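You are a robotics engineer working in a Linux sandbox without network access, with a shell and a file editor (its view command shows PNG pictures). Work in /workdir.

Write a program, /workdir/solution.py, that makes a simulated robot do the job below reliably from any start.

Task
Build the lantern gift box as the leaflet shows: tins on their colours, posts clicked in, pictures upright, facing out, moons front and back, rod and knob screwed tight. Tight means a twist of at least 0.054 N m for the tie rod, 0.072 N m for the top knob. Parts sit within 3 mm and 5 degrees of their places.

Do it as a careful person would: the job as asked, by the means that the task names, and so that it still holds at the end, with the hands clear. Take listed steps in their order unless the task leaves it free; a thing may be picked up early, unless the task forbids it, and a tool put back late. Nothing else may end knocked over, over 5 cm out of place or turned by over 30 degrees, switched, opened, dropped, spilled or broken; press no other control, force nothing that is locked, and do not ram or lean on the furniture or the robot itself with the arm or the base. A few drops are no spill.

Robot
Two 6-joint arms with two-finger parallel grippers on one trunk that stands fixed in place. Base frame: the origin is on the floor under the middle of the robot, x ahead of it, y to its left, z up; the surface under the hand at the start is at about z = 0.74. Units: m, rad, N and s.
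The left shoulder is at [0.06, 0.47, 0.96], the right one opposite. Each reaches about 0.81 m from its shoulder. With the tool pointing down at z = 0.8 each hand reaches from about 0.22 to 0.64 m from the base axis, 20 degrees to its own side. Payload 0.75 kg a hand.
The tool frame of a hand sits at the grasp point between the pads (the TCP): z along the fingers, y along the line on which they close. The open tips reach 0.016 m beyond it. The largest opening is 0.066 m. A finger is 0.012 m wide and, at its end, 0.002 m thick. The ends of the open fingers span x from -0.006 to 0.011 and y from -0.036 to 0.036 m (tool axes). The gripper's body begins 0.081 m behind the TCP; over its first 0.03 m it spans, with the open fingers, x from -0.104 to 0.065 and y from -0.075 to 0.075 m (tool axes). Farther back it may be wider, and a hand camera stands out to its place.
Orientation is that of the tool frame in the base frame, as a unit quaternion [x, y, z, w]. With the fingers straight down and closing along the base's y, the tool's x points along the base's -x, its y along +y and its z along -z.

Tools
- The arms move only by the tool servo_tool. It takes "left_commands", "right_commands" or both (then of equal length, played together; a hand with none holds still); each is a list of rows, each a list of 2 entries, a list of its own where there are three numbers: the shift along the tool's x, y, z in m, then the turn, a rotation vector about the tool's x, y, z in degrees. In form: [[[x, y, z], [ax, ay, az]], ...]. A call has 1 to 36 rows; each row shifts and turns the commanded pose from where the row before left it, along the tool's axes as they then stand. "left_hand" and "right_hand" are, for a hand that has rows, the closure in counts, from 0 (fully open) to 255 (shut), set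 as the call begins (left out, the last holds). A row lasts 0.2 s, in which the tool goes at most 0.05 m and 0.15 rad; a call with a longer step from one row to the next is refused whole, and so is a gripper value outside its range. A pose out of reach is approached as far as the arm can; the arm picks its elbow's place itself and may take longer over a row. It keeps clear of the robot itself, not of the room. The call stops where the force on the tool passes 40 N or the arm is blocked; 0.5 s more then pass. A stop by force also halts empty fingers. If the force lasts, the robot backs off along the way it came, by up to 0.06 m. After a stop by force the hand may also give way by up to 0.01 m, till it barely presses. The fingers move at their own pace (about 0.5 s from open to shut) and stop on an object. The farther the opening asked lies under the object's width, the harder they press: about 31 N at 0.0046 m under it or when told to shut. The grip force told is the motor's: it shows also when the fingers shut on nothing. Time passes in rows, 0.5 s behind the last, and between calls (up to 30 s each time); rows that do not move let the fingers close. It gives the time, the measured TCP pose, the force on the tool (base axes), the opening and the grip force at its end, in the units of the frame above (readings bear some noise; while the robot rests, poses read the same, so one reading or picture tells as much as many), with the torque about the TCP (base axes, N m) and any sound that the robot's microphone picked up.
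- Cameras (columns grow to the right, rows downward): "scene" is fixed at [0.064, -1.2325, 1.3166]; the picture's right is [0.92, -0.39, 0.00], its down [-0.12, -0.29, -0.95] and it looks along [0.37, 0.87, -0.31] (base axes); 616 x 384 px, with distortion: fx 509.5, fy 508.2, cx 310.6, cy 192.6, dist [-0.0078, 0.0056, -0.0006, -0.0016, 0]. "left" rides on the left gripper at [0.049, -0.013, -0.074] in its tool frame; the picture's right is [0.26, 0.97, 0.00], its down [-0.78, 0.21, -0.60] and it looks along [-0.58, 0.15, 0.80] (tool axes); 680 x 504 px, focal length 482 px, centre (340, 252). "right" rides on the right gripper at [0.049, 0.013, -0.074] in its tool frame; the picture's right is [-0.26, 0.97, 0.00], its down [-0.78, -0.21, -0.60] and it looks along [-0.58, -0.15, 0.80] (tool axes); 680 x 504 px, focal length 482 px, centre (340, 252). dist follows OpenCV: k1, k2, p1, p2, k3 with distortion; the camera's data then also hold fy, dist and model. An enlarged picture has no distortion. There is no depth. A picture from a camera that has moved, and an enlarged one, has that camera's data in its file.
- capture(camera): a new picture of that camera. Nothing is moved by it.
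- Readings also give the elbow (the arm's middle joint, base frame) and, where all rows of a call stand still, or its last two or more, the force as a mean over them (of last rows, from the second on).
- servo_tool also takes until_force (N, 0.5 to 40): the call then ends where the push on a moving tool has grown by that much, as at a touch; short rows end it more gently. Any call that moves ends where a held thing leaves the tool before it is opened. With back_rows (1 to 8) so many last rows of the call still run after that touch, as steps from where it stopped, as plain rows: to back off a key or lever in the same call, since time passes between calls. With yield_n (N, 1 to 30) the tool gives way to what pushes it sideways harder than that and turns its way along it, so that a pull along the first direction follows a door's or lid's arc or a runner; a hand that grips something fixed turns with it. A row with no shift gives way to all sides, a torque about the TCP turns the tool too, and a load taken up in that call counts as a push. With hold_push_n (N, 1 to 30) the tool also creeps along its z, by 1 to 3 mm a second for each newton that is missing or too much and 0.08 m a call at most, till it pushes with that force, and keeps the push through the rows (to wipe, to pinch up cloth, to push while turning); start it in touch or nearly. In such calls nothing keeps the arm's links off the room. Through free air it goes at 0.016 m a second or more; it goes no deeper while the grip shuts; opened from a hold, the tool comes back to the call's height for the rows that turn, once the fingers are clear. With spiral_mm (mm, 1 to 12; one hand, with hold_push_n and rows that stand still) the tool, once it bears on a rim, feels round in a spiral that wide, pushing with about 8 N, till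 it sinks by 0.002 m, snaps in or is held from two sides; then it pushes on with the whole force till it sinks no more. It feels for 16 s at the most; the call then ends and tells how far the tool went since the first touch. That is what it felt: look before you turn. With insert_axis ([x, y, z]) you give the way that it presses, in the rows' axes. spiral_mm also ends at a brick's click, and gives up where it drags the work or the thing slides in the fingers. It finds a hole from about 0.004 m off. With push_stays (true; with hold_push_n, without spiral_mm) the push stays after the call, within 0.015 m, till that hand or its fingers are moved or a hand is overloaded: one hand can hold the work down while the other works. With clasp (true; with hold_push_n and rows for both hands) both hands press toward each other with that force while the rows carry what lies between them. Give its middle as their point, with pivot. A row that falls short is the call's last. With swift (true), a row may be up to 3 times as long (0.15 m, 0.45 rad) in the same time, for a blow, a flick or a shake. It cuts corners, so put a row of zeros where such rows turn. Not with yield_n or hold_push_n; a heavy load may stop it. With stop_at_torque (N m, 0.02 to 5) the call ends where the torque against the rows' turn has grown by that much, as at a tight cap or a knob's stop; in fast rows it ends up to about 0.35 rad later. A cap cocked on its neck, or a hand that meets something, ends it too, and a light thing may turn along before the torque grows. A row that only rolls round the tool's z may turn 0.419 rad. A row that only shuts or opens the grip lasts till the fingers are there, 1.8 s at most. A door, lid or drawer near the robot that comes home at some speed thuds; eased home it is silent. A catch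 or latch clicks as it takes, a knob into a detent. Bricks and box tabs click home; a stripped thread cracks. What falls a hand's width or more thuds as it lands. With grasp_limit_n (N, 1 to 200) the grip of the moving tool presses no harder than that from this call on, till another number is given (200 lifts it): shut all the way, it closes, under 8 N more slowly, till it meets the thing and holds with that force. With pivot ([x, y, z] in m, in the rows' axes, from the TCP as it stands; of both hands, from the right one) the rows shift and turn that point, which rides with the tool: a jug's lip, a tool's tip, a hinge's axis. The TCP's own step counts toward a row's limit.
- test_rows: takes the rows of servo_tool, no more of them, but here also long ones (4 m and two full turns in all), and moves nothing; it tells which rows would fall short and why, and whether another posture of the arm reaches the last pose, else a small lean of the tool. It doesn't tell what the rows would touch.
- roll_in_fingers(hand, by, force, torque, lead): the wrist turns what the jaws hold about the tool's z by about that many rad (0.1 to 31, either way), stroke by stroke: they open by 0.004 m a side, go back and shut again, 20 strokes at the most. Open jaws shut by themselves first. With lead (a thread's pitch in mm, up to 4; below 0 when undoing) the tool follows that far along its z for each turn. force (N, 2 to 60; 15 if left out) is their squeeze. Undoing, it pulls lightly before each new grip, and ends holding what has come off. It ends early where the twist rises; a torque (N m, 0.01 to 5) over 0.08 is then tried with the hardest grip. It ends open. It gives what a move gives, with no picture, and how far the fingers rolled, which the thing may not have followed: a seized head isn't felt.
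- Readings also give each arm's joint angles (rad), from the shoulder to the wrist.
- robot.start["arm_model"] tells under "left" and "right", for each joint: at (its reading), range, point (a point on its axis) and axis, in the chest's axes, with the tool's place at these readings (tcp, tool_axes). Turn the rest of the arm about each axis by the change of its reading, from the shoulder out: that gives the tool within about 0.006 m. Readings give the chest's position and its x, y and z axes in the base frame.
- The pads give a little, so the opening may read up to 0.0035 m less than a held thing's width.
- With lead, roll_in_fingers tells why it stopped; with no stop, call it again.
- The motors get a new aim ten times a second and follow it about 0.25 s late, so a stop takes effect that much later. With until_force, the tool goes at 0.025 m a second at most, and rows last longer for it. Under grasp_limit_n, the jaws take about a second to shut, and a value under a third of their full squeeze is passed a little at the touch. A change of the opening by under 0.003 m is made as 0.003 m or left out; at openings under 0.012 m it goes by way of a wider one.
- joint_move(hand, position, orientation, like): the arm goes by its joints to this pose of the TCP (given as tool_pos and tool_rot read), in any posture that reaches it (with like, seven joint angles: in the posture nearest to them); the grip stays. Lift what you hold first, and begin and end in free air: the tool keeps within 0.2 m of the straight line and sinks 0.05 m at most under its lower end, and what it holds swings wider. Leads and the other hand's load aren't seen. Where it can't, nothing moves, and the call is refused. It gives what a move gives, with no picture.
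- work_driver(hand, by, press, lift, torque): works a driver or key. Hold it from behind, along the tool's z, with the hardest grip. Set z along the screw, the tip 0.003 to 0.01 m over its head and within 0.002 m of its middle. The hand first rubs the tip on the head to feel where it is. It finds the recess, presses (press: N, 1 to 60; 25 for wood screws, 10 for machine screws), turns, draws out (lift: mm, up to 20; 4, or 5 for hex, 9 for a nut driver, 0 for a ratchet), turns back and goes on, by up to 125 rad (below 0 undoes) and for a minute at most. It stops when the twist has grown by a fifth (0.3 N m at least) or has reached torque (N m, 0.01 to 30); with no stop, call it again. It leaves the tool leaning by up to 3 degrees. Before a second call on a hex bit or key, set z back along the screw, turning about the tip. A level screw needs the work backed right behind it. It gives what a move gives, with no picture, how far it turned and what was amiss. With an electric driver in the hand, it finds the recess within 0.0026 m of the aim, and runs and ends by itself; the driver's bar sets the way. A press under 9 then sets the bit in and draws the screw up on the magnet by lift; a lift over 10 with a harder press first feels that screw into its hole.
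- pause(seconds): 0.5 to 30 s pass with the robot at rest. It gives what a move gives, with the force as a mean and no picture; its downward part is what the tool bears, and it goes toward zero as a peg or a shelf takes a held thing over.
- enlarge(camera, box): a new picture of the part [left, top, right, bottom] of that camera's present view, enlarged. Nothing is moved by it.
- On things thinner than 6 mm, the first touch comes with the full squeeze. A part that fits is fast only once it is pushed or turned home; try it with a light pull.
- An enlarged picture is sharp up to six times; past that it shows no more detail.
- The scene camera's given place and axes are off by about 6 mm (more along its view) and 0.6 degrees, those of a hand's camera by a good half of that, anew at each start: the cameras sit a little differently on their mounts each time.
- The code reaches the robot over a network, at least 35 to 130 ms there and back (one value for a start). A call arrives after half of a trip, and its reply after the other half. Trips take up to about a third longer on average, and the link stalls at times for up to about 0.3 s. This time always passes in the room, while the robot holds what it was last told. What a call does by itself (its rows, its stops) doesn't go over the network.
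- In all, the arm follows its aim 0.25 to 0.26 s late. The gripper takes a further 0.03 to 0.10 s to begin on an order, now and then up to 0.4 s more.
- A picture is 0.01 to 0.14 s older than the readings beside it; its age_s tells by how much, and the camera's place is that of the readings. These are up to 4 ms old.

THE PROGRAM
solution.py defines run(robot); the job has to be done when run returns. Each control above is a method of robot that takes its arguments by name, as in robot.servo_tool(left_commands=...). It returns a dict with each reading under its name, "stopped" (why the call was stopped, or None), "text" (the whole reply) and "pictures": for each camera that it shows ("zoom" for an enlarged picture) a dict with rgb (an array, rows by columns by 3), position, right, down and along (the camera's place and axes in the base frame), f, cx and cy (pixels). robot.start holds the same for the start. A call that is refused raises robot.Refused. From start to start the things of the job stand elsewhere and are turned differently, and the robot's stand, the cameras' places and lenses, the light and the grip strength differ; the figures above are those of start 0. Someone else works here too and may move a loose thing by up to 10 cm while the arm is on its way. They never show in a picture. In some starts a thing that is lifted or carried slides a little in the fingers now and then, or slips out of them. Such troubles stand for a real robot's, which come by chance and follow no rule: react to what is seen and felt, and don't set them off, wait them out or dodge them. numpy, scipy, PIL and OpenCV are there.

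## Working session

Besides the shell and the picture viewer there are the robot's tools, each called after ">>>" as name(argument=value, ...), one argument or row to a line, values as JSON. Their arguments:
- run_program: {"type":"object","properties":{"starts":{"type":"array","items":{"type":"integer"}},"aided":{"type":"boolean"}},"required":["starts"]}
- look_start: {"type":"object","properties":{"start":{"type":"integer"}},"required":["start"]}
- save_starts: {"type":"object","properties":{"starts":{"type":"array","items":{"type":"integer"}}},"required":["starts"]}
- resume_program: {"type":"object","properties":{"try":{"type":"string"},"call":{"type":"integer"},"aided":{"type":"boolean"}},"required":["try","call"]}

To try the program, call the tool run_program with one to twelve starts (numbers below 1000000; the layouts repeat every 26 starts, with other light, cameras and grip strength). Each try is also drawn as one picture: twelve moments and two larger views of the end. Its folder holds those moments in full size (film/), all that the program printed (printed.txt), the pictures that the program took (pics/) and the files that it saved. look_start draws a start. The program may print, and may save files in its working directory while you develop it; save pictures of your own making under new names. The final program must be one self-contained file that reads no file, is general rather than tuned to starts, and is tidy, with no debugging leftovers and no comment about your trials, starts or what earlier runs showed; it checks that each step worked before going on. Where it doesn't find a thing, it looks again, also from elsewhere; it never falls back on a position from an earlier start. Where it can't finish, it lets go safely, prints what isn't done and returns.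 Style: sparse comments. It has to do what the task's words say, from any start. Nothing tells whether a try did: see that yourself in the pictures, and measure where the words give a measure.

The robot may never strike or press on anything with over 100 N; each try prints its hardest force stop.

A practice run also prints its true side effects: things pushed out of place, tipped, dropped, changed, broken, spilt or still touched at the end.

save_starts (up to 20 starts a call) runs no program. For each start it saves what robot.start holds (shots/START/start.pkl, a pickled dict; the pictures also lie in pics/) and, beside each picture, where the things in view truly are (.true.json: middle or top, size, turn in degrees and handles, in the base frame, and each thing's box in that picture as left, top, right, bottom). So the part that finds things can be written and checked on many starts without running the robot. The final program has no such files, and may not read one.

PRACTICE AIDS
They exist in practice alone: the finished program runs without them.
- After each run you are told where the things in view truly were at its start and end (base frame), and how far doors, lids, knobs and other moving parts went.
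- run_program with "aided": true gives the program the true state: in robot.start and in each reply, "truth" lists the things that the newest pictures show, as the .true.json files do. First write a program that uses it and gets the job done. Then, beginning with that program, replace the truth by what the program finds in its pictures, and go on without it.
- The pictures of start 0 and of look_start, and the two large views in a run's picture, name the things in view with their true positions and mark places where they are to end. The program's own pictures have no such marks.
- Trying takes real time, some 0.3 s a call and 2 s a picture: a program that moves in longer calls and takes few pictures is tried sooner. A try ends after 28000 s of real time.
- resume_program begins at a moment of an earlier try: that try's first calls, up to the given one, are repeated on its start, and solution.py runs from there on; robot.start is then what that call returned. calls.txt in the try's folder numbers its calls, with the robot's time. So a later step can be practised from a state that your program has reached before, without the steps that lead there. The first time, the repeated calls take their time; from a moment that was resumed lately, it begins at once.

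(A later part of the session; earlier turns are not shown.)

```bash
cd /workdir && cat src/c_parts.py src/d_arm.py
```

```text
# ---------------------------------------------------------------- the kit and the grippers (mm)

TABLE = 0.74
FEET = 0.002  # under the base (m)
CORNERS = ((1, 1), (-1, 1), (-1, -1), (1, -1))
DECK, WELL, WELL_DEPTH, SOCKET, STUD = 30.0, 29.0, 14.0, 66.0, 9.5
TIN_HEIGHT, POST_HEIGHT, TENON, ROD_HEIGHT, PANEL_HEIGHT = 84.0, 144.0, 14.0, 214.0, 128.0
KNOB_HEIGHT, KNOB_SEAT, RACK_TOP, TRAY_TOP = 35.5, 204.0, 27.0, 9.0
KNOB_MIDDLE = EZ * 0.02  # of its head (m)
FINGERTIP = np.array([0.0033, 0.0, 0.0141])  # in the tool frame (m)
# half width of eaves and skirt, height of eaves, half width, foot and top of the collar
LARGE_ROOF, SMALL_ROOF = (93.9, 80, 8.2, 21.8, 29.9, 52.0), (53.8, 27, 5.3, 15.8, 21.0, 35.1)
TIN_SLOTS = [(-75, y, 17) for y in (-102, -34, 34, 102)]
POST_SLOTS = [(0, y, 13) for y in (-104, -52, 0, 52)]
ROD_SLOT = (0, 104, 5)
PANEL_SLOTS = [(x, y, 11) for x in (80, 140) for y in (-68, 68)]


def square(half, z, x=0.0, y=0.0):
    return [(x + a * half, y + b * half, z) for a, b in CORNERS]


def quarters():
    return [rot(EZ * k * np.pi / 2) for k in range(4)]


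def ring(half, z, n=4):
    return [R @ (half, t, z) for R in quarters() for t in np.linspace(-half, half, n, endpoint=False)]


def column(z0, z1, n):
    return [(0, 0, z) for z in np.linspace(z0, z1, n)]


def base_shape():
    S = Shape().box((-85, -85, 0), (85, 85, DECK))
    S.mark("red", ring(78, DECK) + ring(55, DECK, 2)).mark("red", ring(100, DECK / 2), -1)
    S.mark("red", square(WELL, DECK - WELL_DEPTH), -3).mark("vivid", square(WELL, DECK - WELL_DEPTH), 6)
    S.outline(square(85, DECK), EZ, RED)
    for R in quarters():
        S.line(R @ (85, -85, 0), R @ (85, 85, 0), EZ, R @ EX, contrast=RED)
        S.line(R @ (85, 85, 0), R @ (85, 85, DECK), R @ (-1, -1, 0), R @ EX, R @ EY, RED)
    for a, b in CORNERS:
        S.outline(square(6.25, DECK, a * SOCKET, b * SOCKET), EZ, RED, hole=True)
        S.circle(np.array([a * WELL, b * WELL, DECK]), 20.73, RED, hole=True)
    return S.lathe([(3, DECK), (3, DECK + 8), (2, DECK + 9)], GOLD)


def rack_shape():
    S = Shape().box((-110, -140, 0), (170, 140, RACK_TOP), ANY)
    for x, y, _ in TIN_SLOTS:
        S.circle(np.array([x, y, RACK_TOP]), 21.5, ANY, hole=True)
    return S


def tin_shape():
    S = Shape().lathe([(20, 0.4), (20, TIN_HEIGHT - 0.4)], ANY).mark("vivid", square(9, TIN_HEIGHT) + column(40, 60, 2))
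    S.circle(EZ * (TIN_HEIGHT - 0.4), 19.7, ANY, rim=True)
    S.circle(EZ * 0.4, 19.7, ANY, normal=-EZ, rim=True)
    return S


def post_shape():
    S = Shape().box((-8.87, -8.87, TENON), (8.87, 8.87, POST_HEIGHT - 0.15), DARK)
    S.box((-5.87, -5.87, 0.15), (5.87, 5.87, TENON), GOLD).mark("dark", column(50, 130, 6))
    for R in quarters():
        S.line(R @ (5.25, -2.4, POST_HEIGHT), R @ (5.25, 2.4, POST_HEIGHT), R @ -EX, EZ, contrast=GOLD)
        for s in (-1, 1):
            S.line(R @ (2.4, 2.4 * s, POST_HEIGHT), R @ (5.25, 2.4 * s, POST_HEIGHT), R @ EY * -s, EZ, contrast=GOLD)
            S.line(R @ (8.9, 2.35 * s, TENON + 2), R @ (8.9, 2.35 * s, POST_HEIGHT - 2), R @ EY * -s, R @ (0.06, s, 0), R @ (-1, s, 0), GOLD)
    return S


def rod_shape():
    S = Shape().lathe([(5.9, 0), (5.9, 197.5), (3, 201.5)], ANY).lathe([(2.9, 201.5), (2.9, 212.5)], GOLD)
    S.circle(EZ * 0, 5.7, ANY, normal=-EZ, rim=True)
    S.circle(EZ * (ROD_HEIGHT - 0.5), 2, GOLD, rim=True)
    return S.mark("gold", column(50, 190, 8))


def panel_shape():
    return Shape().box((-1.5, -60.4, 0), (1.5, 60.4, PANEL_HEIGHT), ANY)


def roof_shape(half, skirt, eave, collar, foot, top):
    S = Shape().solid(square(half, eave) + square(half, eave + 3.8) + square(collar, 0.7 * foot + 0.3 * eave))
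    S.box((-collar, -collar, eave), (collar, collar, top)).box((-skirt, -skirt, 0), (skirt, skirt, eave))
    for R in quarters():
        out = R @ EX
        S.line(R @ (half, -half, eave + 3.8), R @ (half, half, eave + 3.8), -out, EZ + 0.12 * out, contrast=RED)
        S.line(R @ (half, -half, eave), R @ (half, half, eave), EZ, out, contrast=WARM)
        S.line(R @ (collar, -collar, foot), R @ (collar, collar, foot), EZ, out, contrast=GOLD)
        S.line(R @ (collar, -collar, top), R @ (collar, collar, top), -EZ, out, contrast=GOLD)
        S.line(R @ (collar, collar, foot), R @ (collar, collar, top), R @ (-1, -1, 0), out, R @ EY, GOLD)
    S.outline(square(6.85, top), EZ, RED, hole=True)
    return S.mark("red", ring(half - 7, eave + 4) + ring(collar + 14, foot - 8, 2)).mark("red", ring(half + 9, eave), -1)


def knob_shape():
    S = Shape().lathe([(10.8, 0.2), (10.8, 13.6)], GOLD).lathe([(14.4, 13.6), (14.4, 26.2), (1.5, KNOB_HEIGHT)], GOLD)
    S.circle(EZ * 0.2, 10.8, GOLD, normal=-EZ, rim=True)
    S.circle(EZ * 13.6, 14.4, GOLD, normal=-EZ, rim=True)
    S.circle(EZ * 26.2, 14.4, GOLD, rim=True)
    return S.mark("gold", column(3, 30, 4) + square(6, 20)).mark("gold", ring(24, 17, 2) + column(-20, 54, 2), -0.6)


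@functools.lru_cache(None)
def hand_shape(opening):
    """Fingers and gripper body in the tool frame."""
    S = Shape()
    for s in (-1, 1):
        def at(*p):
            return (np.reshape(p, (-1, 3)) + [0, opening / 2, 0]) * [1, s, 1]
        A, B, C, E, F = at(8.2, -0.4, 14.1, -1.5, -0.4, 14.1, -20.85, 5, -38.5, 8.05, 2.35, 14.1, 18.6, 24.9, -38.5)
        S.solid(np.vstack([A, B, C, E, F, at(-1.5, 2.3, 14.1, 18.6, 5, -38.5, -20.8, 25, -38.5,
                                             -30, 8, -65, -30, 28, -65, 19, 8, -81, 19, 28, -81, -26, 8, -81, -26, 28, -81)]))
        S.solid(np.vstack([at(x, y, z) for y in (6, 28) for x, z in ((17, -38), (26, -44), (30, -53), (27, -63), (17, -67))]))
        for a, b, share in ((A, B, 1), (B, C, 0.6), (E, F, 0.5)):
            S.line(a, a + share * (b - a), (A + B + C + F) / 4 - a, 0.5 * EX - EZ, contrast=DARK)
    S.box((-24, -76, -103), (24, 76, -81)).box((-30, -32, -215), (40, 32, -103))
    return S.box((-105, -26, -145), (-30, 26, -86)).box((24, -22, -106), (62, 22, -88))


def camera_shape():
    return Shape().box((-9, -9, -19), (9, 9, -1))


def link_shape():
    return Shape().box((-35, -35, -25), (35, 35, 330))


def room_shape():
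    """The robot's stand, the leaflet with the wall behind it, and the end of the table that others use."""
    S = Shape().box((-300, -800, 600), (178, 800, 836)).box((750, -800, 600), (1000, 800, 1300))
    return S.box((280, 520, 600), (750, 900, 900))
# ---------------------------------------------------------------- arms

JOINTS = [0, 1, 3, 4, 5, 6]
FRICTION = np.array([5.5, 11, 5.5, 2, 2, 4]) * 1e-3  # how far each joint trails its command (rad)
STIFFNESS = np.array([110, 270, 240, 20, 37, 10])  # N m / rad
STILL = [[0.0, 0.0, 0.0], [0.0, 0.0, 0.0]]


class Chain:
    """Kinematics of one arm, with the elbow up and the wrist bent down."""

    def __init__(self, start, side):
        model = start["arm_model"][side]
        chest = frame(start["chest position"], np.array(start["chest axes"]).T)
        self.home, self.limits = np.array(model["at"])[JOINTS], np.array(model["range"])[JOINTS]
        self.points = apply(chest, np.array(model["point"])[JOINTS])
        self.axes = unit(np.array(model["axis"])[JOINTS] @ chest[:3, :3].T)
        self.tool = chest @ frame(model["tcp"], Rotation.from_matrix(np.array(model["tool_axes"]).T).as_matrix())
        self.shoulder, self.elbow, self.wrist = self.points[[1, 2, 4]]
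        self.back = apply(inv(self.tool), self.wrist)
        self.lengths = norm(self.elbow - self.shoulder), norm(self.wrist - self.elbow)
        self.sense = np.sign(self.axes[5] @ self.tool[:3, 2])

    def walk(self, q):
        """The tool's pose and each joint's point and axis."""
        R, t, points, axes = np.eye(3), np.zeros(3), [], []
        for p, a, d in zip(self.points, self.axes, q - self.home):
            points.append(R @ p + t)
            axes.append(R @ a)
            R = R @ rot(a * d)
            t = points[-1] - R @ p
        return frame(t, R) @ self.tool, np.array(points), np.array(axes)

    def pose(self, q):
        return self.walk(q)[0]

    def jacobian(self, q, at):
        _, points, axes = self.walk(q)
        return np.c_[np.cross(axes, at - points), axes].T

    def stretch(self, T):
        return norm(apply(T, self.back) - self.shoulder) / sum(self.lengths)

    def solve(self, T, roll=0.0, most=0.985):
        """The joint angles for a tool pose, with the last one near roll; None if out of reach."""
        if self.stretch(T) > most:
            return None
        a, (l1, l2), d = self.axes, self.lengths, np.zeros(6)
        now, goal = self.wrist - self.shoulder, apply(T, self.back) - self.shoulder
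        bend = [np.arccos(np.clip((v @ v - l1 ** 2 - l2 ** 2) / (2 * l1 * l2), -1, 1)) for v in (now, goal)]
        d[0], d[2] = turn_about(a[0], now, goal), bend[1] - bend[0]
        bent = self.elbow - self.shoulder + rot(a[2] * d[2]) @ (self.wrist - self.elbow)
        d[1] = turn_about(a[1], bent, rot(-a[0] * d[0]) @ goal)
        rest = (rot(a[0] * d[0]) @ rot(a[1] * (d[1] + d[2]))).T @ T[:3, :3] @ self.tool[:3, :3].T
        d[4] = angle(a[3], rest @ a[5]) - angle(a[3], a[5])
        d[3] = turn_about(a[3], rot(a[4] * d[4]) @ a[5], rest @ a[5])
        d[5] = turn_about(a[5], a[4], rot(-a[4] * d[4]) @ rot(-a[3] * d[3]) @ rest @ a[4])
        q = self.home + d
        q[5] = roll + wrap(q[5] - roll)
        fits = (q > self.limits[:, 0] + 0.1).all() and (q < self.limits[:, 1] - 0.1).all()
        return q if fits and q[4] > 0.2 and abs(q[3]) < 2.0 else None


def pose_of(picture):
    axes = np.c_[picture["right"], picture["down"], picture["along"]]
    return frame(picture["position"], Rotation.from_matrix(axes).as_matrix())


class Arm:
    """An arm as it truly stands: its readings, put right by the joint offsets that the pictures show."""

    def __init__(self, robot, side):
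        self.robot, self.side, self.chain = robot, side, Chain(robot.start, side)
        self.offsets, self.sag = np.zeros(6), np.zeros(6)
        self.load = self.mate = self.aimed = None
        self.snapped, self.least = False, 0.0
        self.hand = Body(side + " hand")
        self.links = [Body(side + " link", link_shape()) for _ in range(2)]
        self.read(robot.start)
        self.command = self.reading.copy()
        self.mount = inv(self.chain.pose(self.reading)) @ pose_of(robot.start["pictures"][side])
        self.camera = Body(side + " camera", camera_shape(), self.mount, self.hand)
        self.bodies = [self.hand, self.camera] + self.links

    def read(self, reply):
        def get(name):
            return np.array(reply[f"{self.side}_{name}"], float)
        told = frame(get("tool_pos"), Rotation.from_quat(get("tool_rot")).as_matrix())
        q = get("joint angles")[JOINTS]
        T, sigma = self.chain.pose(q), spread(0.25, 0.08)
        J = self.chain.jacobian(q, T[:3, 3]) / sigma[:, None]
        miss = np.r_[told[:3, 3] - T[:3, 3], rotvec(told @ inv(T))] / sigma
        self.reading = q + np.linalg.solve(J.T @ J + np.eye(6) / 0.0006 ** 2, J.T @ miss)
        self.force = get("mean force" if self.side + "_mean force" in reply else "wrist_force")
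        self.opening, self.torque = float(get("opening")), get("torque")
        self.hand.shape = hand_shape(round(self.opening / MM))
        self.update()

    def update(self):
        self.q = self.reading + self.offsets
        self.hand.T, points, axes = self.chain.walk(self.q)
        for link, T in zip(self.links, self.link_poses(points, axes)):
            link.T = T

    @staticmethod
    def link_poses(points, axes):
        along = unit([points[2] - points[1], points[4] - points[2]])
        return [frame(p, np.c_[np.cross(axes[1], z), axes[1], z]) for p, z in zip(points[1:3], along)]

    def ghost(self, q):
        """The arm's bodies as they would stand at other joint angles."""
        T, points, axes = self.chain.walk(q)
        return [Body("ghost", b.shape, P) for b, P in zip(self.bodies, [T, T @ self.camera.T] + self.link_poses(points, axes))]

    @property
    def pose(self):
        return self.chain.pose(self.q)

    @property
    def wound(self):
        """How far the hand is rolled clockwise from the middle of its range."""
        return self.chain.sense * self.reading[5]

    def solve(self, T, near=None):
        q = self.chain.solve(T, (self.q if near is None else near)[5], 0.996)
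        if q is None:
            raise Trouble(f"the {self.side} arm can't reach there")
        return q

    def call(self, tool, **arguments):
        SPENT[0] -= time.time()  #dbg
        self.reply = getattr(self.robot, tool)(**arguments)
        SPENT[0] += time.time()  #dbg
        self.read(self.reply)
        self.mate.read(self.reply)
        self.snapped |= "snap" in self.reply["text"]
        trace(self, tool, arguments, self.reply)  #dbg
        for arm in (self, self.mate):
            if arm.load is not None and (arm.opening < arm.least or f"({arm.side} hand): the held thing left" in self.reply["text"]):
                part, arm.load, self.aimed = arm.load, None, None
                part.attach(None)
                self.rebase()
                raise Lost(part)
        return self.reply

    def rebase(self):
        """After a stop the command lies at the measured pose, where the arm's weight bears on its friction."""
        self.command, self.sag = self.reading.copy(), -FRICTION * [0, 1, 1, 0, 0, 0]

    def send(self, rows, **options):
        for i in range(0, len(rows), 36):
            reply = self.call("servo_tool", **{self.side + "_commands": rows[i:i + 36]}, **options)
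            if reply["stopped"] or ("out of reach" in reply["text"] and "short by 0.0 m and 0.0" not in reply["text"]):
                self.rebase()
                return reply["stopped"] or "out of reach"
        return None

    def follow(self, path, still=1, pace=1.0, extra=0.0, boldness=1.0, touching=False, **options):
        """Goes along a joint path, the commands running ahead by what friction makes each joint trail.

        When touching, the path goes on from the last one's end, however far the arm was held back from that.
        """
        rows, command = [], self.command + extra
        last, slack = self.q, np.clip((self.command - self.reading - self.sag) / FRICTION, -1, 1)
        if touching and self.aimed is not None:
            last, slack = self.aimed
        T, travel = self.chain.pose(self.command), np.zeros(6)
        for q in path:
            step = np.where(np.abs(q - last) > 0.0009, q - last, 0)
            edge = np.where(step == 0, slack, np.sign(step) * np.maximum(boldness, np.sign(step) * slack))
            command = command + step + (edge - slack) * FRICTION
            last, slack, travel = last + step, edge, travel + np.abs(step)
            goal = self.chain.pose(command)
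            rows += rows_between(T, goal, pace)
            T = goal
        stopped = self.send(rows + [STILL] * still, **options)
        self.aimed = (last, slack) if touching and not stopped else None
        if self.aimed is not None:
            self.command = command
        elif not stopped:
            slack = np.where(travel > 0.03, slack, np.clip(slack + (last - self.q) / FRICTION, -1, 1))
            self.command = self.reading + np.clip(command - self.reading, -0.06, 0.06)
            self.sag = self.command - self.reading - slack * FRICTION
        return stopped

    def ease(self):
        """Stops pushing: the command comes back to where the arm stands."""
        command = self.reading + self.sag
        if not self.send(rows_between(self.chain.pose(self.command), self.chain.pose(command), 0.1) + [STILL]):
            self.command = command
        self.aimed = None

    def strain(self, force, at):
        """How far the joints' commands must lie beyond them to push with a force."""
        return self.chain.jacobian(self.q, at)[:3].T @ force / STIFFNESS

    def line(self, T, step=0.02):
        """The joint path that takes the tool straight to a pose."""
        start = self.pose
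        change = untwist(inv(start) @ T)
        n = int(max(norm(change[:3]) / step, norm(change[3:]) / (step * 5))) + 1
        path = [self.q]
        for k in range(n):
            path.append(self.solve(blend(start, T, (k + 1) / n), path[-1]))
        return path[1:]

    def move(self, T, step=0.02, **options):
        return self.follow(self.line(T, step), **options)

    def settle(self, T, at=None, within=(1.0, 1.0, 1.5), tries=6):
        """Corrects the pose till the point `at` of the goal is met within so many mm."""
        at = T[:3, 3] if at is None else at
        goal, extra = self.solve(T), 0.0
        for n in range(tries + 1):
            miss = apply(self.pose @ inv(T), at) - at
            if n == tries or (norm(miss / MM / within) < 1 and norm(rotvec(self.pose @ inv(T))) < 1.0 * DEG):
                note("      settle", n, miss / MM, rotvec(self.pose @ inv(T)) / DEG)  #dbg
                return miss
            before = self.q
            if self.follow([goal], still=2, extra=extra, boldness=0.8):
                raise Trouble(f"the {self.side} arm met something")
            stuck = (np.abs(goal - self.q) > 0.002) & (np.abs(self.q - before) < 0.001)
            extra = stuck * np.sign(goal - self.q) * FRICTION * 0.3

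    def roll(self, turn, drop=0.0, pace=0.35, **options):
        """Rolls the hand about its fingers, clockwise as seen from the wrist."""
        n = int(abs(turn) / pace) + 1
        goal = self.solve(self.chain.pose(self.command) @ frame(EZ * drop, rot(EZ * turn)), self.command + self.chain.sense * turn)
        stopped = self.send([[[0.0, 0.0, drop / n], [0.0, 0.0, turn / n / DEG]]] * n, **options)
        if not stopped:
            self.command = goal
        self.aimed = None
        return stopped

    def grip(self, opening, force=200):
        counts = int(np.clip(255 * (1 - opening / 0.066), 0, 255))
        self.send([STILL] * (3 if force == 200 else 6), grasp_limit_n=force, **{self.side + "_hand": counts})

    def capture(self, keep=False):
        """A view that rides on the hand or, to be kept, stays where it was taken."""
        CALLS[0] += 1  #dbg
        SPENT[1] -= time.time()  #dbg
        picture = self.robot.capture(camera=self.side)["pictures"][self.side]
        SPENT[1] += time.time()  #dbg
        hand, camera = self.ghost(self.q)[:2]
        return View(picture, camera, [hand]) if keep else View(picture, self.camera)


def rows_between(A, B, pace=1.0):
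    change = untwist(inv(A) @ B)
    n = int(max(norm(change[:3]) / 0.045, norm(change[3:]) / 0.14) / pace) + 1
    poses = [blend(A, B, k / n) for k in range(n + 1)]
    steps = [untwist(inv(a) @ b) for a, b in zip(poses, poses[1:])]
    return [[step[:3].tolist(), (step[3:] / DEG).tolist()] for step in steps]


class Calibration:
    """Joint offsets, camera mounts and landmark poses from the places where the cameras saw the landmarks."""

    def __init__(self, arms):
        self.arms, self.sightings, self.marks = arms, [], {}
        self.mounts = {arm: (arm.camera.T.copy(), np.diag(spread((3.5, 3.5, 5), 0.35) ** 2)) for arm in arms}

    def add(self, arm, body, covariance):
        mark = self.marks.setdefault(body, Body(body.name, T=body.pose.copy()))
        self.sightings.append((arm, arm.reading.copy(), mark, inv(body.pose) @ arm.camera.pose, covariance))

    def knows(self, arm):
        return any(sighting[0] is arm for sighting in self.sightings)

    def forget(self, body):
        """What was seen of the body still counts, but says nothing of where it is from now on."""
        self.marks.pop(body, None)

    def solve(self):
        marks = list(dict.fromkeys(s[2] for s in self.sightings))
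        size = 24 + 6 * len(marks)
        for _ in range(5):
            H, g, misses = np.zeros((size, size)), np.zeros(size), []

            def term(miss, covariance, blocks, robust=False):
                J, W = np.zeros((6, size)), np.linalg.inv(covariance)
                for i, block in blocks:
                    J[:, i:i + 6] = block
                W = W / (1 + robust * miss @ W @ miss / 20)
                H[:] += J.T @ W @ J
                g[:] -= J.T @ W @ miss
            for k, arm in enumerate(self.arms):
                mount, covariance = self.mounts[arm]
                term(arm.offsets, np.diag(np.array([1.2, 1, 1, 2.5, 2.5, 3]) * DEG) ** 2, [(12 * k, np.eye(6))])
                term(untwist(inv(mount) @ arm.camera.T), covariance, [(12 * k + 6, np.eye(6))])
            for k, mark in enumerate(marks):
                flat = level(*mark.place[:2], TABLE + FEET * (mark.name == "base"), yaw_of(mark.T))
                term(untwist(inv(flat) @ mark.T), np.diag(spread((500, 500, 1), (0.1, 0.1, 90)) ** 2), [(24 + 6 * k, np.eye(6))])
            for arm, reading, mark, seen, covariance in self.sightings:
                q = reading + arm.offsets
                camera = arm.chain.pose(q) @ arm.camera.T
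                J = np.kron(np.eye(2), camera[:3, :3].T) @ arm.chain.jacobian(q, camera[:3, 3])
                noise = covariance + J @ J.T * 0.0006 ** 2 + np.diag(spread(0.15, 0.02) ** 2)
                miss, i = untwist(inv(mark.T @ seen) @ camera), 12 * self.arms.index(arm)
                term(miss, noise, [(i, J), (i + 6, np.eye(6)), (24 + 6 * marks.index(mark), -adjoint(inv(seen)))], _ > 1)
                misses.append(miss @ np.linalg.solve(noise, miss))  #dbg
            steps = np.linalg.solve(H, g).reshape(-1, 6)
            for k, arm in enumerate(self.arms):
                arm.offsets = arm.offsets + steps[2 * k]
                arm.camera.T = arm.camera.T @ twist(steps[2 * k + 1])
            for mark, step in zip(marks, steps[4:]):
                mark.T = mark.T @ twist(step)
        self.misses = np.array(misses)  #dbg
        for arm in self.arms:
            arm.update()
        for body, mark in self.marks.items():
            body.T = mark.T.copy()
```

```bash
cd /workdir && cat src/e_cell.py src/f_find.py
```

```text
# ---------------------------------------------------------------- moving about and looking

class Cell:
    """Both arms and the things around them."""

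    def __init__(self, robot):
        self.left, self.right = self.arms = Arm(robot, "left"), Arm(robot, "right")
        self.left.mate, self.right.mate = self.right, self.left
        self.calibration = Calibration(self.arms)
        self.room = Body("room", room_shape())
        self.things = []
        self.dice = np.random.default_rng(0)

    @property
    def scene(self):
        return [self.room] + self.things + self.left.bodies + self.right.bodies

    def gap(self, arm, q, ignore=(), opening=None, limit=0.03, load=True, ghosts=()):
        """How near the arm, at these joint angles, and its load come to anything else."""
        T, points, axes = arm.chain.walk(q)
        hand = arm.hand.shape if opening is None else hand_shape(round(opening / MM))
        clouds = [apply(T, hand.skin), apply(T @ arm.camera.T, arm.camera.shape.skin)]
        if load and arm.load is not None:
            clouds.append(apply(T @ arm.load.T, arm.load.shape.skin))
        clouds += [apply(pose, link.shape.skin[::3]) for pose, link in zip(arm.link_poses(points, axes), arm.links)]
        others = [b for b in [*self.things, self.room, *arm.mate.bodies, *ghosts] if b is not arm.load and b not in ignore]
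        poses = [b.pose for b in others]
        middles = np.array([apply(pose, b.shape.ball[0]) for b, pose in zip(others, poses)])
        radii = np.array([b.shape.ball[1] for b in others])
        for P in clouds:
            lo, hi = P.min(0), P.max(0)
            limit = min(limit, lo[2] - TABLE)
            apart = np.linalg.norm(np.maximum(0, np.maximum(lo - middles, middles - hi)), axis=1) - radii
            for i in np.flatnonzero(apart < limit + 0.02):
                more = 0.015 if others[i] in arm.mate.bodies or others[i] in ghosts else 0.0
                limit = others[i].shape.gap(apply(inv(poses[i]), P), limit + more) - more
        return limit

    def route(self, arm, goal, margin=0.022):
        """A joint path to the goal that keeps clear of everything."""
        start = arm.q
        ends = [(arm.chain.pose(q)[:3, 3], self.gap(arm, q)) for q in (start, goal)]
        if min(self.gap(arm, goal, self.things), 0.01) < min(self.gap(arm, goal, self.things + arm.mate.bodies), 0.01):
            return None

        def leg(a, b):
            n = int(np.abs((b - a) * [0.6, 0.6, 0.5, 0.3, 0.3, 0.14]).sum() / 0.03) + 1
            return [a + (b - a) * (k + 1) / n for k in range(n)]

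        @functools.lru_cache(None)
        def free(a, b):
            path = leg(np.array(a), np.array(b))
            for q in path[1::2] + path[::2]:
                p = arm.chain.pose(q)[:3, 3]
                need = min([margin] + [gap - 0.3 * abs(gap) - 0.001 + 0.15 * norm(p - end) for end, gap in ends])
                if self.gap(arm, q, limit=margin + 1e-6) < need:
                    return False
            return True

        def raised(q, height, aside=(0, 0, 0)):
            T = shifted(arm.chain.pose(q), EZ * height + aside)
            inward = unit((arm.chain.shoulder - T[:3, 3]) * [1, 1, 0])
            upright = frame(T[:3, 3], swing(T[:3, 2], -EZ) @ T[:3, :3])
            for back, righted in itertools.product(np.arange(0, 0.2, 0.01), (0, 0.5, 1) if arm.chain.stretch(T) < 0.9 else (0,)):
                found = arm.chain.solve(shifted(blend(T, upright, righted), inward * back), q[5])
                if found is not None:
                    return found
            return q

        def ways():
            yield []
            heights = (0, 0.05, 0.1, 0.16, 0.23)
            for a, b in sorted(itertools.product(heights, heights), key=sum)[1:]:
                yield [raised(q, h) for q, h in ((start, a), (goal, b)) if h]
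            for n in range(240):
                (a, b, c), asides = self.dice.choice(heights, 3), self.dice.normal(0, 0.09, (3, 3)) * [1, 1, 0]
                middle = raised(start + self.dice.uniform() * (goal - start), c, asides[2])
                yield [raised(start, a, asides[0] * a * n / 30), middle, raised(goal, b, asides[1] * b * n / 30)]

        for vias in ways():
            stops = [start] + vias + [goal]
            if all(free(tuple(a), tuple(b)) for a, b in zip(stops, stops[1:])):
                return list(zip(stops, stops[1:]))
        return None

    def rest(self, arm):
        side = 1 if arm is self.left else -1
        self.travel(arm, arm.solve(frame((0.3, 0.4 * side, 1.08), aim(-0.2 * side)), np.zeros(6)), 0, False)

    def travel(self, arm, goal, still=3, make_way=True):
        if goal is arm.q:
            return
        legs, path = self.route(arm, goal), []
        if legs is None and make_way:
            self.rest(arm.mate)
            legs = self.route(arm, goal)
        if legs is None:
            raise Trouble(f"no free way for the {arm.side} arm")
        for a, b in legs:
            poses = [arm.chain.pose(a + (b - a) * s) for s in np.linspace(0, 1, 7)]
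            n = int(6 * max(np.linalg.norm(untwist(inv(A) @ B).reshape(2, 3) / [[0.04], [0.125]], axis=1).max()
                            for A, B in zip(poses, poses[1:]))) + 1
            path += [a + (b - a) * (k + 1) / n for k in range(n)] + [b]
        if arm.follow(path, still=still):
            raise Trouble(f"the {arm.side} arm met something on its way")

    def viewpoint(self, arm, points, azimuths, distances=(0.27,), tilts=(10, 0, 25, 40), hidden=(), ghosts=(), stay=False):
        """Joint angles from which the arm's camera sees most of the points, for the first azimuths that serve."""
        points = np.reshape(points, (-1, 3))
        hand = Body("hand", arm.hand.shape)
        lens = View({"rgb": np.zeros((504, 680, 3), np.uint8), "f": 482.0, "cx": 340.0, "cy": 252.0}, Body("lens", None, arm.camera.T, hand))
        blockers = [b for b in [hand, self.room, *self.things, *arm.mate.bodies] if b not in hidden and b is not arm.load]
        options = [(0.0, arm.q)] if stay and norm(arm.camera.place - points.mean(0)) < max(distances) else []
        for (i, azimuth), (j, distance), (k, tilt) in itertools.product(*map(enumerate, (azimuths, distances, tilts))):
            R = aim(azimuth * DEG, tilt * DEG)
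            q = arm.chain.solve(frame(points.mean(0) - R @ apply(arm.camera.T, EZ * distance), R), 0.0, 0.97)
            if q is not None:
                options.append((0.05 + 0.15 * i / len(azimuths) + 0.04 * j + 0.01 * k, q))
        best = (-np.inf, None)
        for cost, q in sorted(options, key=lambda o: o[0]):
            if 1 - cost > best[0]:
                hand.T = arm.chain.pose(q)
                score = (lens.clear(points, blockers, margin=0.002) & lens.inside(lens.project(points), 35)).mean() - cost
                if score > best[0] and self.gap(arm, q, ghosts=ghosts) >= 0.022:
                    best = (score, q)
        if best[1] is None:
            raise NoView(f"the {arm.side} hand finds no place to look from")
        note("   viewpoint", round(best[0], 2), best[1] is arm.q, (arm.chain.pose(best[1]) @ arm.camera.T)[:3, 2:].T)  #dbg
        return best[1]

    def candidates(self, views, body, scene, stances, region, step, count=3):
        """The poses within a region where the pictures' colours suit the body, and what stands in it, best."""
        parts = [part for part in self.things if part.rides_on(body) and part is not body] + [body]
        marks = [(colour, apply(inv(body.pose) @ part.pose, P), weight) for part in parts for colour, P, weight in part.shape.marks]
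        (x0, x1), (y0, y1) = region
        places = np.array(list(itertools.product(np.arange(x0, x1, step), np.arange(y0, y1, step), [0.0])))
        others = [other for other in scene if other not in parts]
        score = sum(view.scan(marks, others, stances, places, TABLE + 0.03) for view in views) / len(views)
        for other in others:
            if other in self.things:
                score[:, other.shape.distances(apply(inv(other.pose), places + EZ * (TABLE + 0.02))) < 0.4 * body.shape.ball[1]] = -1
        for _ in range(count):
            k, i = np.unravel_index(score.argmax(), score.shape)
            note("   candidate", body.name, round(score[k, i], 2), places[i] + stances[k][:3, 3], round(yaw_of(stances[k]) / DEG))  #dbg
            if score[k, i] < 0.15:
                return
            yield shifted(stances[k], places[i])
            score[:, np.linalg.norm(places - places[i], axis=1) < 3 * step] = -1

    def align(self, view, body, targets, scene, reach):
        """Turns a body about the camera so that the targets' edges lie roughly on the picture's."""
        rolls = np.arange(-6, 7, 1.5) * DEG if reach > 45 else (0.0,)
        shift, roll = view.slide(targets, scene, reach, rolls)
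        turn = rot(np.array([-shift[1], shift[0], 0]) / view.f) @ rot(EZ * roll)
        camera = view.camera.pose
        body.T = rigid(body.T @ inv(body.pose) @ camera @ frame(R=turn) @ inv(camera) @ body.pose)

    def sight(self, arm, view, body, targets, reach=15, least=0.5, hidden=()):
        """Measures a landmark from the camera and hands that to the calibration."""
        before, scene = body.T.copy(), [other for other in self.scene if other not in hidden]
        self.align(view, body, targets, scene, reach)
        loose = Loose(body, 20, 5, inv(body.pose) @ arm.camera.pose)
        fit = Fit([view], targets, [loose], scene, (12, 8, 5, 3, 2))
        hits, share = fit.support()
        good = hits > 60 and share > least
        note("   sight", arm.side, body.name, hits, round(share, 2), untwist(inv(before) @ body.T) / spread(1, 1))  #dbg
        snap(view, targets, scene, "sight")  #dbg
        if good:
            self.calibration.add(arm, body, fit.covariance(body))
        body.T = before
        return good

    def measure_mount(self, arm, views):
        """Finds the camera's place on the hand from where the open fingers show."""
        before, arm.camera.T = arm.camera.T, arm.mount
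        shift = np.median([view.slide([arm.hand], [], 45)[0] for view in views], 0)
        loose = Loose(arm.camera, (3.5, 3.5, 5), 0.35)
        arm.camera.T = arm.mount @ frame(np.r_[-shift / views[0].f * 0.1, 0])
        fit = Fit(views, [arm.hand], [loose], [], (20, 12, 6, 3, 2))
        note("   mount", arm.side, loose.offset / spread(1, 1), fit.support())  #dbg
        if fit.support()[1] > 0.7:
            self.calibration.mounts[arm] = arm.camera.T.copy(), fit.covariance(arm.camera) + np.diag(spread(0.3, 0.1) ** 2)
        else:
            arm.camera.T = before

    def look(self, arm, points, azimuths, distances, tilts=(10, 0, 25, 40), hidden=(), keep=False):
        self.travel(arm, self.viewpoint(arm, points, azimuths, distances, tilts, hidden), still=4)
        return arm.capture(keep)

    def choose(self, arm, part, options, opening, lift, release=None, good=0.007):
        """Of the options (cost, tool pose on the part, place for the part), the cheapest that the arm reaches with room to spare."""
        known = {}

        def check(T, height, opening, ignore=()):
            key = T.tobytes()
            if key not in known:
                poses = [arm.chain.solve(shifted(T, EZ * h), 0.0, 0.98) for h in (0, height)]
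                known[key] = None
                if all(q is not None for q in poses):
                    strain = 8 * abs(poses[0][3]) + 5 * abs(poses[0][5]) + 500 * max(0, arm.chain.stretch(shifted(T, EZ * height)) - 0.95)
                    known[key] = strain, functools.cache(lambda: min(self.gap(arm, q, [*ignore, *arm.mate.bodies], opening, good, load=False)
                                                                     for q in (poses[0], (3 * poses[0] + poses[1]) / 4)))
            return known[key]

        ranked = []
        for cost, G, place in options:
            pick = check(part.pose @ G, lift[0], opening)
            put = pick and (place is None and (0.0, lambda: good) or check(place @ G, lift[1], release or opening, (part,)))
            if put:
                ranked.append((cost + pick[0] + put[0], pick[1], put[1], G, place))
        best = (np.inf, None)
        for cost, pick, put, G, place in sorted(ranked, key=lambda o: o[0]):
            if cost >= best[0]:
                break
            if cost + 10000 * (good - pick()) < best[0]:
                room = min(pick(), put())
                if room > 0.001 and cost + 10000 * (good - room) < best[0]:
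                    best = (cost + 10000 * (good - room), (G, place))
                    chosen = (round(cost), round(room / MM, 1), len(ranked))  #dbg
        if best[1] is None:
            raise Trouble(f"no way to take the {part.name}")
        note("   choose", part.name, chosen, "pick z", (part.pose @ best[1][0])[:3, 2], "at", best[1][0][:3, 3] / MM)  #dbg
        return best[1]

    @property
    def built(self):
        return [body for body in self.things if body.rides_on(self.base)]

    def watch(self, arm, part):
        """Fits a held part and the box to both hands' pictures, also on the guess that either has slid."""
        views, fits = [arm.mate.capture(), arm.capture()], []
        self.base.T = level(*self.base.place[:2], self.base.place[2], yaw_of(self.base.T))
        bodies = [part, self.base, arm.mate.hand]
        box, before = [body for body in self.built if body.name != "tin"], [body.T for body in bodies]
        for hunts in ((0, 0), (1, 0), (0, 1), (1, 1)):
            for body, T in zip(bodies, before):
                body.T = T
            loose = [Loose(part, (4, 0.5, 4), (0.5, 4, 0.5), inv(part.T)), Loose(self.base, (3, 3, 1), (0.2, 0.2, 2)), Loose(arm.mate.hand, 1, 0.2)]
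            if hunts[0] and not loose[0].hunt(views, [part], self.scene, (12, 0, 12), (0, 8, 0)):
                continue
            if hunts[1] and not loose[1].hunt(views[:1], box, self.scene, (12, 12, 0), (0, 0, 7)):
                continue
            fit = Fit(views, [part] + [body for body in box if body.name != "panel"], loose, self.scene, (8, 5, 3, 2))
            fits.append((fit.support(part)[1] + fit.support(self.base)[1] - 0.03 * sum(hunts), [body.T for body in bodies], fit, hunts))
        _, poses, fit, hunts = max(fits, key=lambda fit: fit[0])
        for body, T in zip(bodies, poses):
            body.T = T
        note("   watch", part.name, [fit.support(b, v) for b in (part, self.base) for v in views], hunts, [round(f[0], 2) for f in fits], untwist(before[0] @ inv(part.T)) / spread(1, 1), untwist(inv(before[1]) @ self.base.T) / spread(1, 1))  #dbg
        for view in views: snap(view, [part] + box, self.scene, "watch")  #dbg
        arm.mate.update()
        return fit
# ---------------------------------------------------------------- finding the kit

RACK_REGION = ((0.42, 0.66), (0.05, 0.38))
BASE_REGION = ((0.38, 0.70), (-0.22, 0.10))
TRAY_REGION = ((0.26, 0.72), (-0.60, -0.08))
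COLOURS = ("orange", "green", "purple", "white")


def middle_of(region, height=0.03):
    return np.r_[np.mean(region, 1), TABLE + height]


class Kit(Cell):
    """Knows the parts, and finds them on the table."""

    def __init__(self, robot):
        super().__init__(robot)

        def stock(name, shape, slots):
            return [Body(name, shape, frame(np.array(slot) * MM), self.rack) for slot in slots]
        self.base, self.rack = Body("base", base_shape()), Body("rack", rack_shape())
        self.tins, self.posts = stock("tin", tin_shape(), TIN_SLOTS), stock("post", post_shape(), POST_SLOTS)
        self.panels, (self.rod,) = stock("panel", panel_shape(), PANEL_SLOTS), stock("rod", rod_shape(), [ROD_SLOT])
        self.roofs = [Body("large roof", roof_shape(*LARGE_ROOF)), Body("small roof", roof_shape(*SMALL_ROOF))]
        self.knob = Body("knob", knob_shape())

    def discover(self, arm, body, targets, stances, region, azimuths, hidden=()):
        """The first sight of a landmark, which needs no calibrated arm."""
        for azimuth in azimuths:
            view = self.look(arm, middle_of(region, 0.05), (azimuth, azimuth + 15, azimuth - 15), (0.42, 0.37), (0, 10, 20), hidden)
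            if not self.calibration.knows(arm):
                self.measure_mount(arm, [view])
            for body.T in self.candidates([view], body, [b for b in self.scene if b not in hidden], stances, region, 0.006):
                if self.sight(arm, view, body, targets, 46, 0.55, hidden):
                    self.calibration.solve()
                    return view
        raise Trouble(f"the {body.name} is nowhere to be seen")

    def calibrate(self, arm, body, targets, focus, looks, least):
        """Sights a landmark from several sides; returns the views in which it was found."""
        views = []
        for azimuths, distance, tilts in looks:
            try:
                view = self.look(arm, apply(body.T, focus), azimuths, (distance, distance + 0.05, distance + 0.12), tilts)
            except NoView:
                continue
            if self.sight(arm, view, body, targets, 60):
                self.calibration.solve()
                views.append(view)
        if len(views) < least:
            raise Trouble(f"the {body.name} isn't clearly seen")
        return views

    def survey_rack(self):
        arm, rack = self.left, self.rack
        unknown = Body("unknown", Shape().box((380, 0, 740), (750, 520, 970)))
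        targets = [rack, self.rod] + self.tins + self.posts + self.panels[:2]
        rack.T = level(*middle_of(RACK_REGION, 0))
        self.things += [unknown] + targets + self.panels[2:]
        self.rest(self.right)
        stances = [level(0, 0, TABLE, yaw * DEG) for yaw in range(-21, 22, 3)]
        views = [self.discover(arm, rack, targets, stances, RACK_REGION, (-25, -50, 0, -70), [unknown])]
        self.things.remove(unknown)
        looks = [((-85, -70), 0.33, (10,)), ((-40,), 0.3, (30, 20)), ((15, 0), 0.36, (25, 10)), ((-25,), 0.33, (0,))]
        views += self.calibrate(arm, rack, targets, (-0.02, 0, 0.08), looks, 3)
        self.measure_mount(arm, views)
        self.calibration.solve()
        tops = [apply(tin.pose, np.array(square(8, TIN_HEIGHT)) * MM) for tin in self.tins]
        self.tins = [self.tins[i] for i in self.sort_colours(arm, tops, (-25, -50, 0))]
        face = np.array([(-1.6, y, z) for y in (-45, -35, 35, 45) for z in (70, 90, 105, 115)]) * MM
        blue = self.tally(arm, ["blue"], [apply(panel.pose, face) for panel in self.panels], (0, -20, 20))[0]
        self.moons = [self.panels[i] for i in np.argsort(blue)[2:]]
        if np.diff(np.sort(blue))[1] < 0.25:
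            raise Trouble("the panels can't be told apart")

    def survey_base(self):
        arm, base = self.right, self.base
        base.T = level(*middle_of(BASE_REGION, FEET))
        self.things.append(base)
        self.rest(self.left)
        views = [self.find_base()]
        looks = [((100, 85), 0.3, (10, 20)), ((-5, 10), 0.3, (20, 10)), ((50,), 0.24, (35, 25)), ((45,), 0.28, (0, 10))]
        views += self.calibrate(arm, base, [base], EZ * DECK * MM, looks, 3)
        self.measure_mount(arm, views)
        self.calibration.solve()
        self.orient_base()
        self.rest(arm)
        self.calibrate(self.left, base, [base], EZ * DECK * MM, [((-70, -55, -45), 0.32, (15, 25, 35)), ((-95, -85, -60), 0.34, (25, 35, 15, 45))], 1)
        self.rest(self.left)

    def find_base(self):
        self.calibration.forget(self.base)
        stances = [level(0, 0, TABLE + FEET, yaw * DEG) for yaw in range(0, 90, 5)]
        return self.discover(self.right, self.base, [self.base], stances, BASE_REGION, (45, 70, 20, 90))

    def orient_base(self):
        """Finds each colour's well. The front, with the label, is the side of the orange and the green one."""
        wells = np.array(square(WELL, DECK - WELL_DEPTH)) * MM
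        floors = [apply(self.base.pose, well + np.array(square(3, WELL_DEPTH + 0.5)) * MM) for well in wells]
        self.wells = wells[self.sort_colours(self.right, floors, (45, 70, 20))]
        self.front = unit((self.wells[0] + self.wells[1]) * [1, 1, 0])
        if norm(self.front) < 0.5:
            raise Trouble("the wells aren't coloured as in the leaflet")

    def tally(self, arm, colours, patches, azimuths):
        """The share of each colour in each patch of points, from as many views as it takes to see them all."""
        shares, counts = np.zeros((len(colours), len(patches))), np.zeros(len(patches))
        for n, azimuth in enumerate((None,) + azimuths):
            view = self.look(arm, np.vstack(patches), (azimuth,), (0.3, 0.35, 0.26)) if n else arm.capture()
            for i, P in enumerate(patches):
                P = P[view.clear(P, self.scene, margin=0.0)]
                if len(P):
                    counts[i] += len(P)
                    shares[:, i] += [view.shows(colour, P).sum() for colour in colours]
            if counts.min() >= 3:
                note("   tally", colours, (shares / counts).round(2).tolist(), counts)  #dbg
                return shares / counts
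        raise Trouble("some colours can't be seen")

    def sort_colours(self, arm, patches, azimuths):
        """Which of four patches has each of the tins' colours."""
        shares = self.tally(arm, COLOURS[:3], patches, azimuths)
        order = max(itertools.permutations(range(4)), key=lambda order: shares[range(3), order[:3]].sum())
        if shares[range(3), order[:3]].min() < 0.3:
            raise Trouble("the colours can't be told apart")
        return list(order)

    def confirm(self, arm, part):
        """Whether the part is where it is thought to be, or within a few millimetres; if so, it is measured anew."""
        view, before = arm.capture(), part.T
        Loose(part, 1, 1).hunt([view], [part], self.scene, (6, 6, 0), 0, 4)
        fit = Fit([view], [part], [Loose(part, (2, 2, 0.7), (0.5, 0.5, 1.5))], self.scene, (10, 6, 3, 2))
        (hits, share), change = fit.support(), untwist(inv(before) @ part.T)
        note("   confirm", part.name, fit.support(), change / spread(1, 1))  #dbg
        snap(view, [part], self.scene, "take")  #dbg
        found = hits > 25 and share > (0.35 if part.parent is self.rack else 0.5)
        if not found or part.parent is self.rack or part is self.base:
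            part.T = before
        return found

    def tray_views(self):
        """Ever more views of the table on the right, to begin with two."""
        views = []
        for azimuth, point in ((20, (0.54, -0.28)), (-10, (0.5, -0.36)), (50, (0.46, -0.22)), (-30, (0.42, -0.46)), (10, (0.56, -0.46)), (60, (0.34, -0.3))):
            views.append(self.look(self.right, (*point, TABLE), (azimuth, azimuth + 15, azimuth - 15), (0.42, 0.36), keep=True))
            if len(views) > 1:
                yield views

    def find_roofs(self, roofs):
        self.things = [body for body in self.things if body not in roofs]
        stances = [level(0, 0, TABLE + TRAY_TOP * MM, yaw * DEG) for yaw in range(0, 90, 5)]
        for views in self.tray_views():
            for roof in [roof for roof in roofs if roof not in self.things]:
                scene, roof.parent = [roof, self.room] + self.things, None
                for roof.T in self.candidates(views, roof, scene, stances, TRAY_REGION, 0.006):
                    Loose(roof, 1, 1).hunt(views, [roof], scene, (15, 15, 0), (0, 0, 9))
                    fit = Fit(views, [roof], [Loose(roof, (4, 4, 6), (1, 1, 3))], scene, (12, 8, 5, 3, 2))
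                    note("   roof", roof.name, fit.support(), roof.place, yaw_of(roof.T) / DEG, rotvec(roof.T)[:2] / DEG)  #dbg
                    for view in views: snap(view, [roof], scene, "roof")  #dbg
                    if fit.support()[0] > 100 and fit.support()[1] > 0.55:
                        self.things.append(roof)
                        break
            if all(roof in self.things for roof in roofs):
                return
        raise Trouble("a roof is nowhere to be seen")

    def find_knob(self):
        knob, stances = self.knob, self.knob_stances(60)
        self.things = [body for body in self.things if body is not knob]
        knob.parent = None
        for views in self.tray_views():
            for T in self.candidates(views, knob, [self.room] + self.things, stances, TRAY_REGION, 0.005, 2):
                if self.study_knob(apply(T, KNOB_MIDDLE)):
                    return
        raise Trouble("the knob is nowhere to be seen")

    @staticmethod
    def knob_stances(step):
        lying = [rot(EZ * yaw * DEG) @ rot(EY * np.pi / 2) for yaw in range(0, 360, step)]
        return [frame(EZ * (TABLE + 0.02) - R @ KNOB_MIDDLE, R) for R in [np.eye(3)] + lying]

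    def study_knob(self, point):
        """Finds out from close by whether the knob stands or lies there, and how."""
        arm, knob = self.right, self.knob
        heading = yaw_of(frame(R=swing(EX, (point - arm.chain.shoulder) * [1, 1, 0]))) / DEG
        views = [self.look(arm, point, heading + side * np.array([35, 20, 50]), (0.2, 0.24), (10, 20, 0), keep=True) for side in (-1, 1)]
        fits, scene = [], [knob, self.room] + self.things
        region = [(x - 0.015, x + 0.015) for x in point[:2]]
        for T in self.candidates(views, knob, scene, self.knob_stances(60), region, 0.002, 1):
            for stance in self.knob_stances(30):
                knob.T = shifted(stance, apply(T, KNOB_MIDDLE) * [1, 1, 0])
                fit = Fit(views, [knob], [Loose(knob, 6, (15, 15, 0.01), frame(KNOB_MIDDLE))], scene, (16, 12, 8, 5, 3, 2))
                fits.append((*fit.support(), knob.T))
        hits, share, knob.T = max(fits, key=lambda fit: fit[0] * fit[1], default=(0, 0, knob.T))
        note("   knob", hits, share, apply(knob.T, KNOB_MIDDLE), knob.T[:3, 2], sorted(f[0] for f in fits)[::-1])  #dbg
        for view in views: snap(view, [knob], scene, "knob")  #dbg
        if hits > 40 and share > 0.5:
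            self.things = [body for body in self.things if body is not knob] + [knob]
            return True
        return False
```

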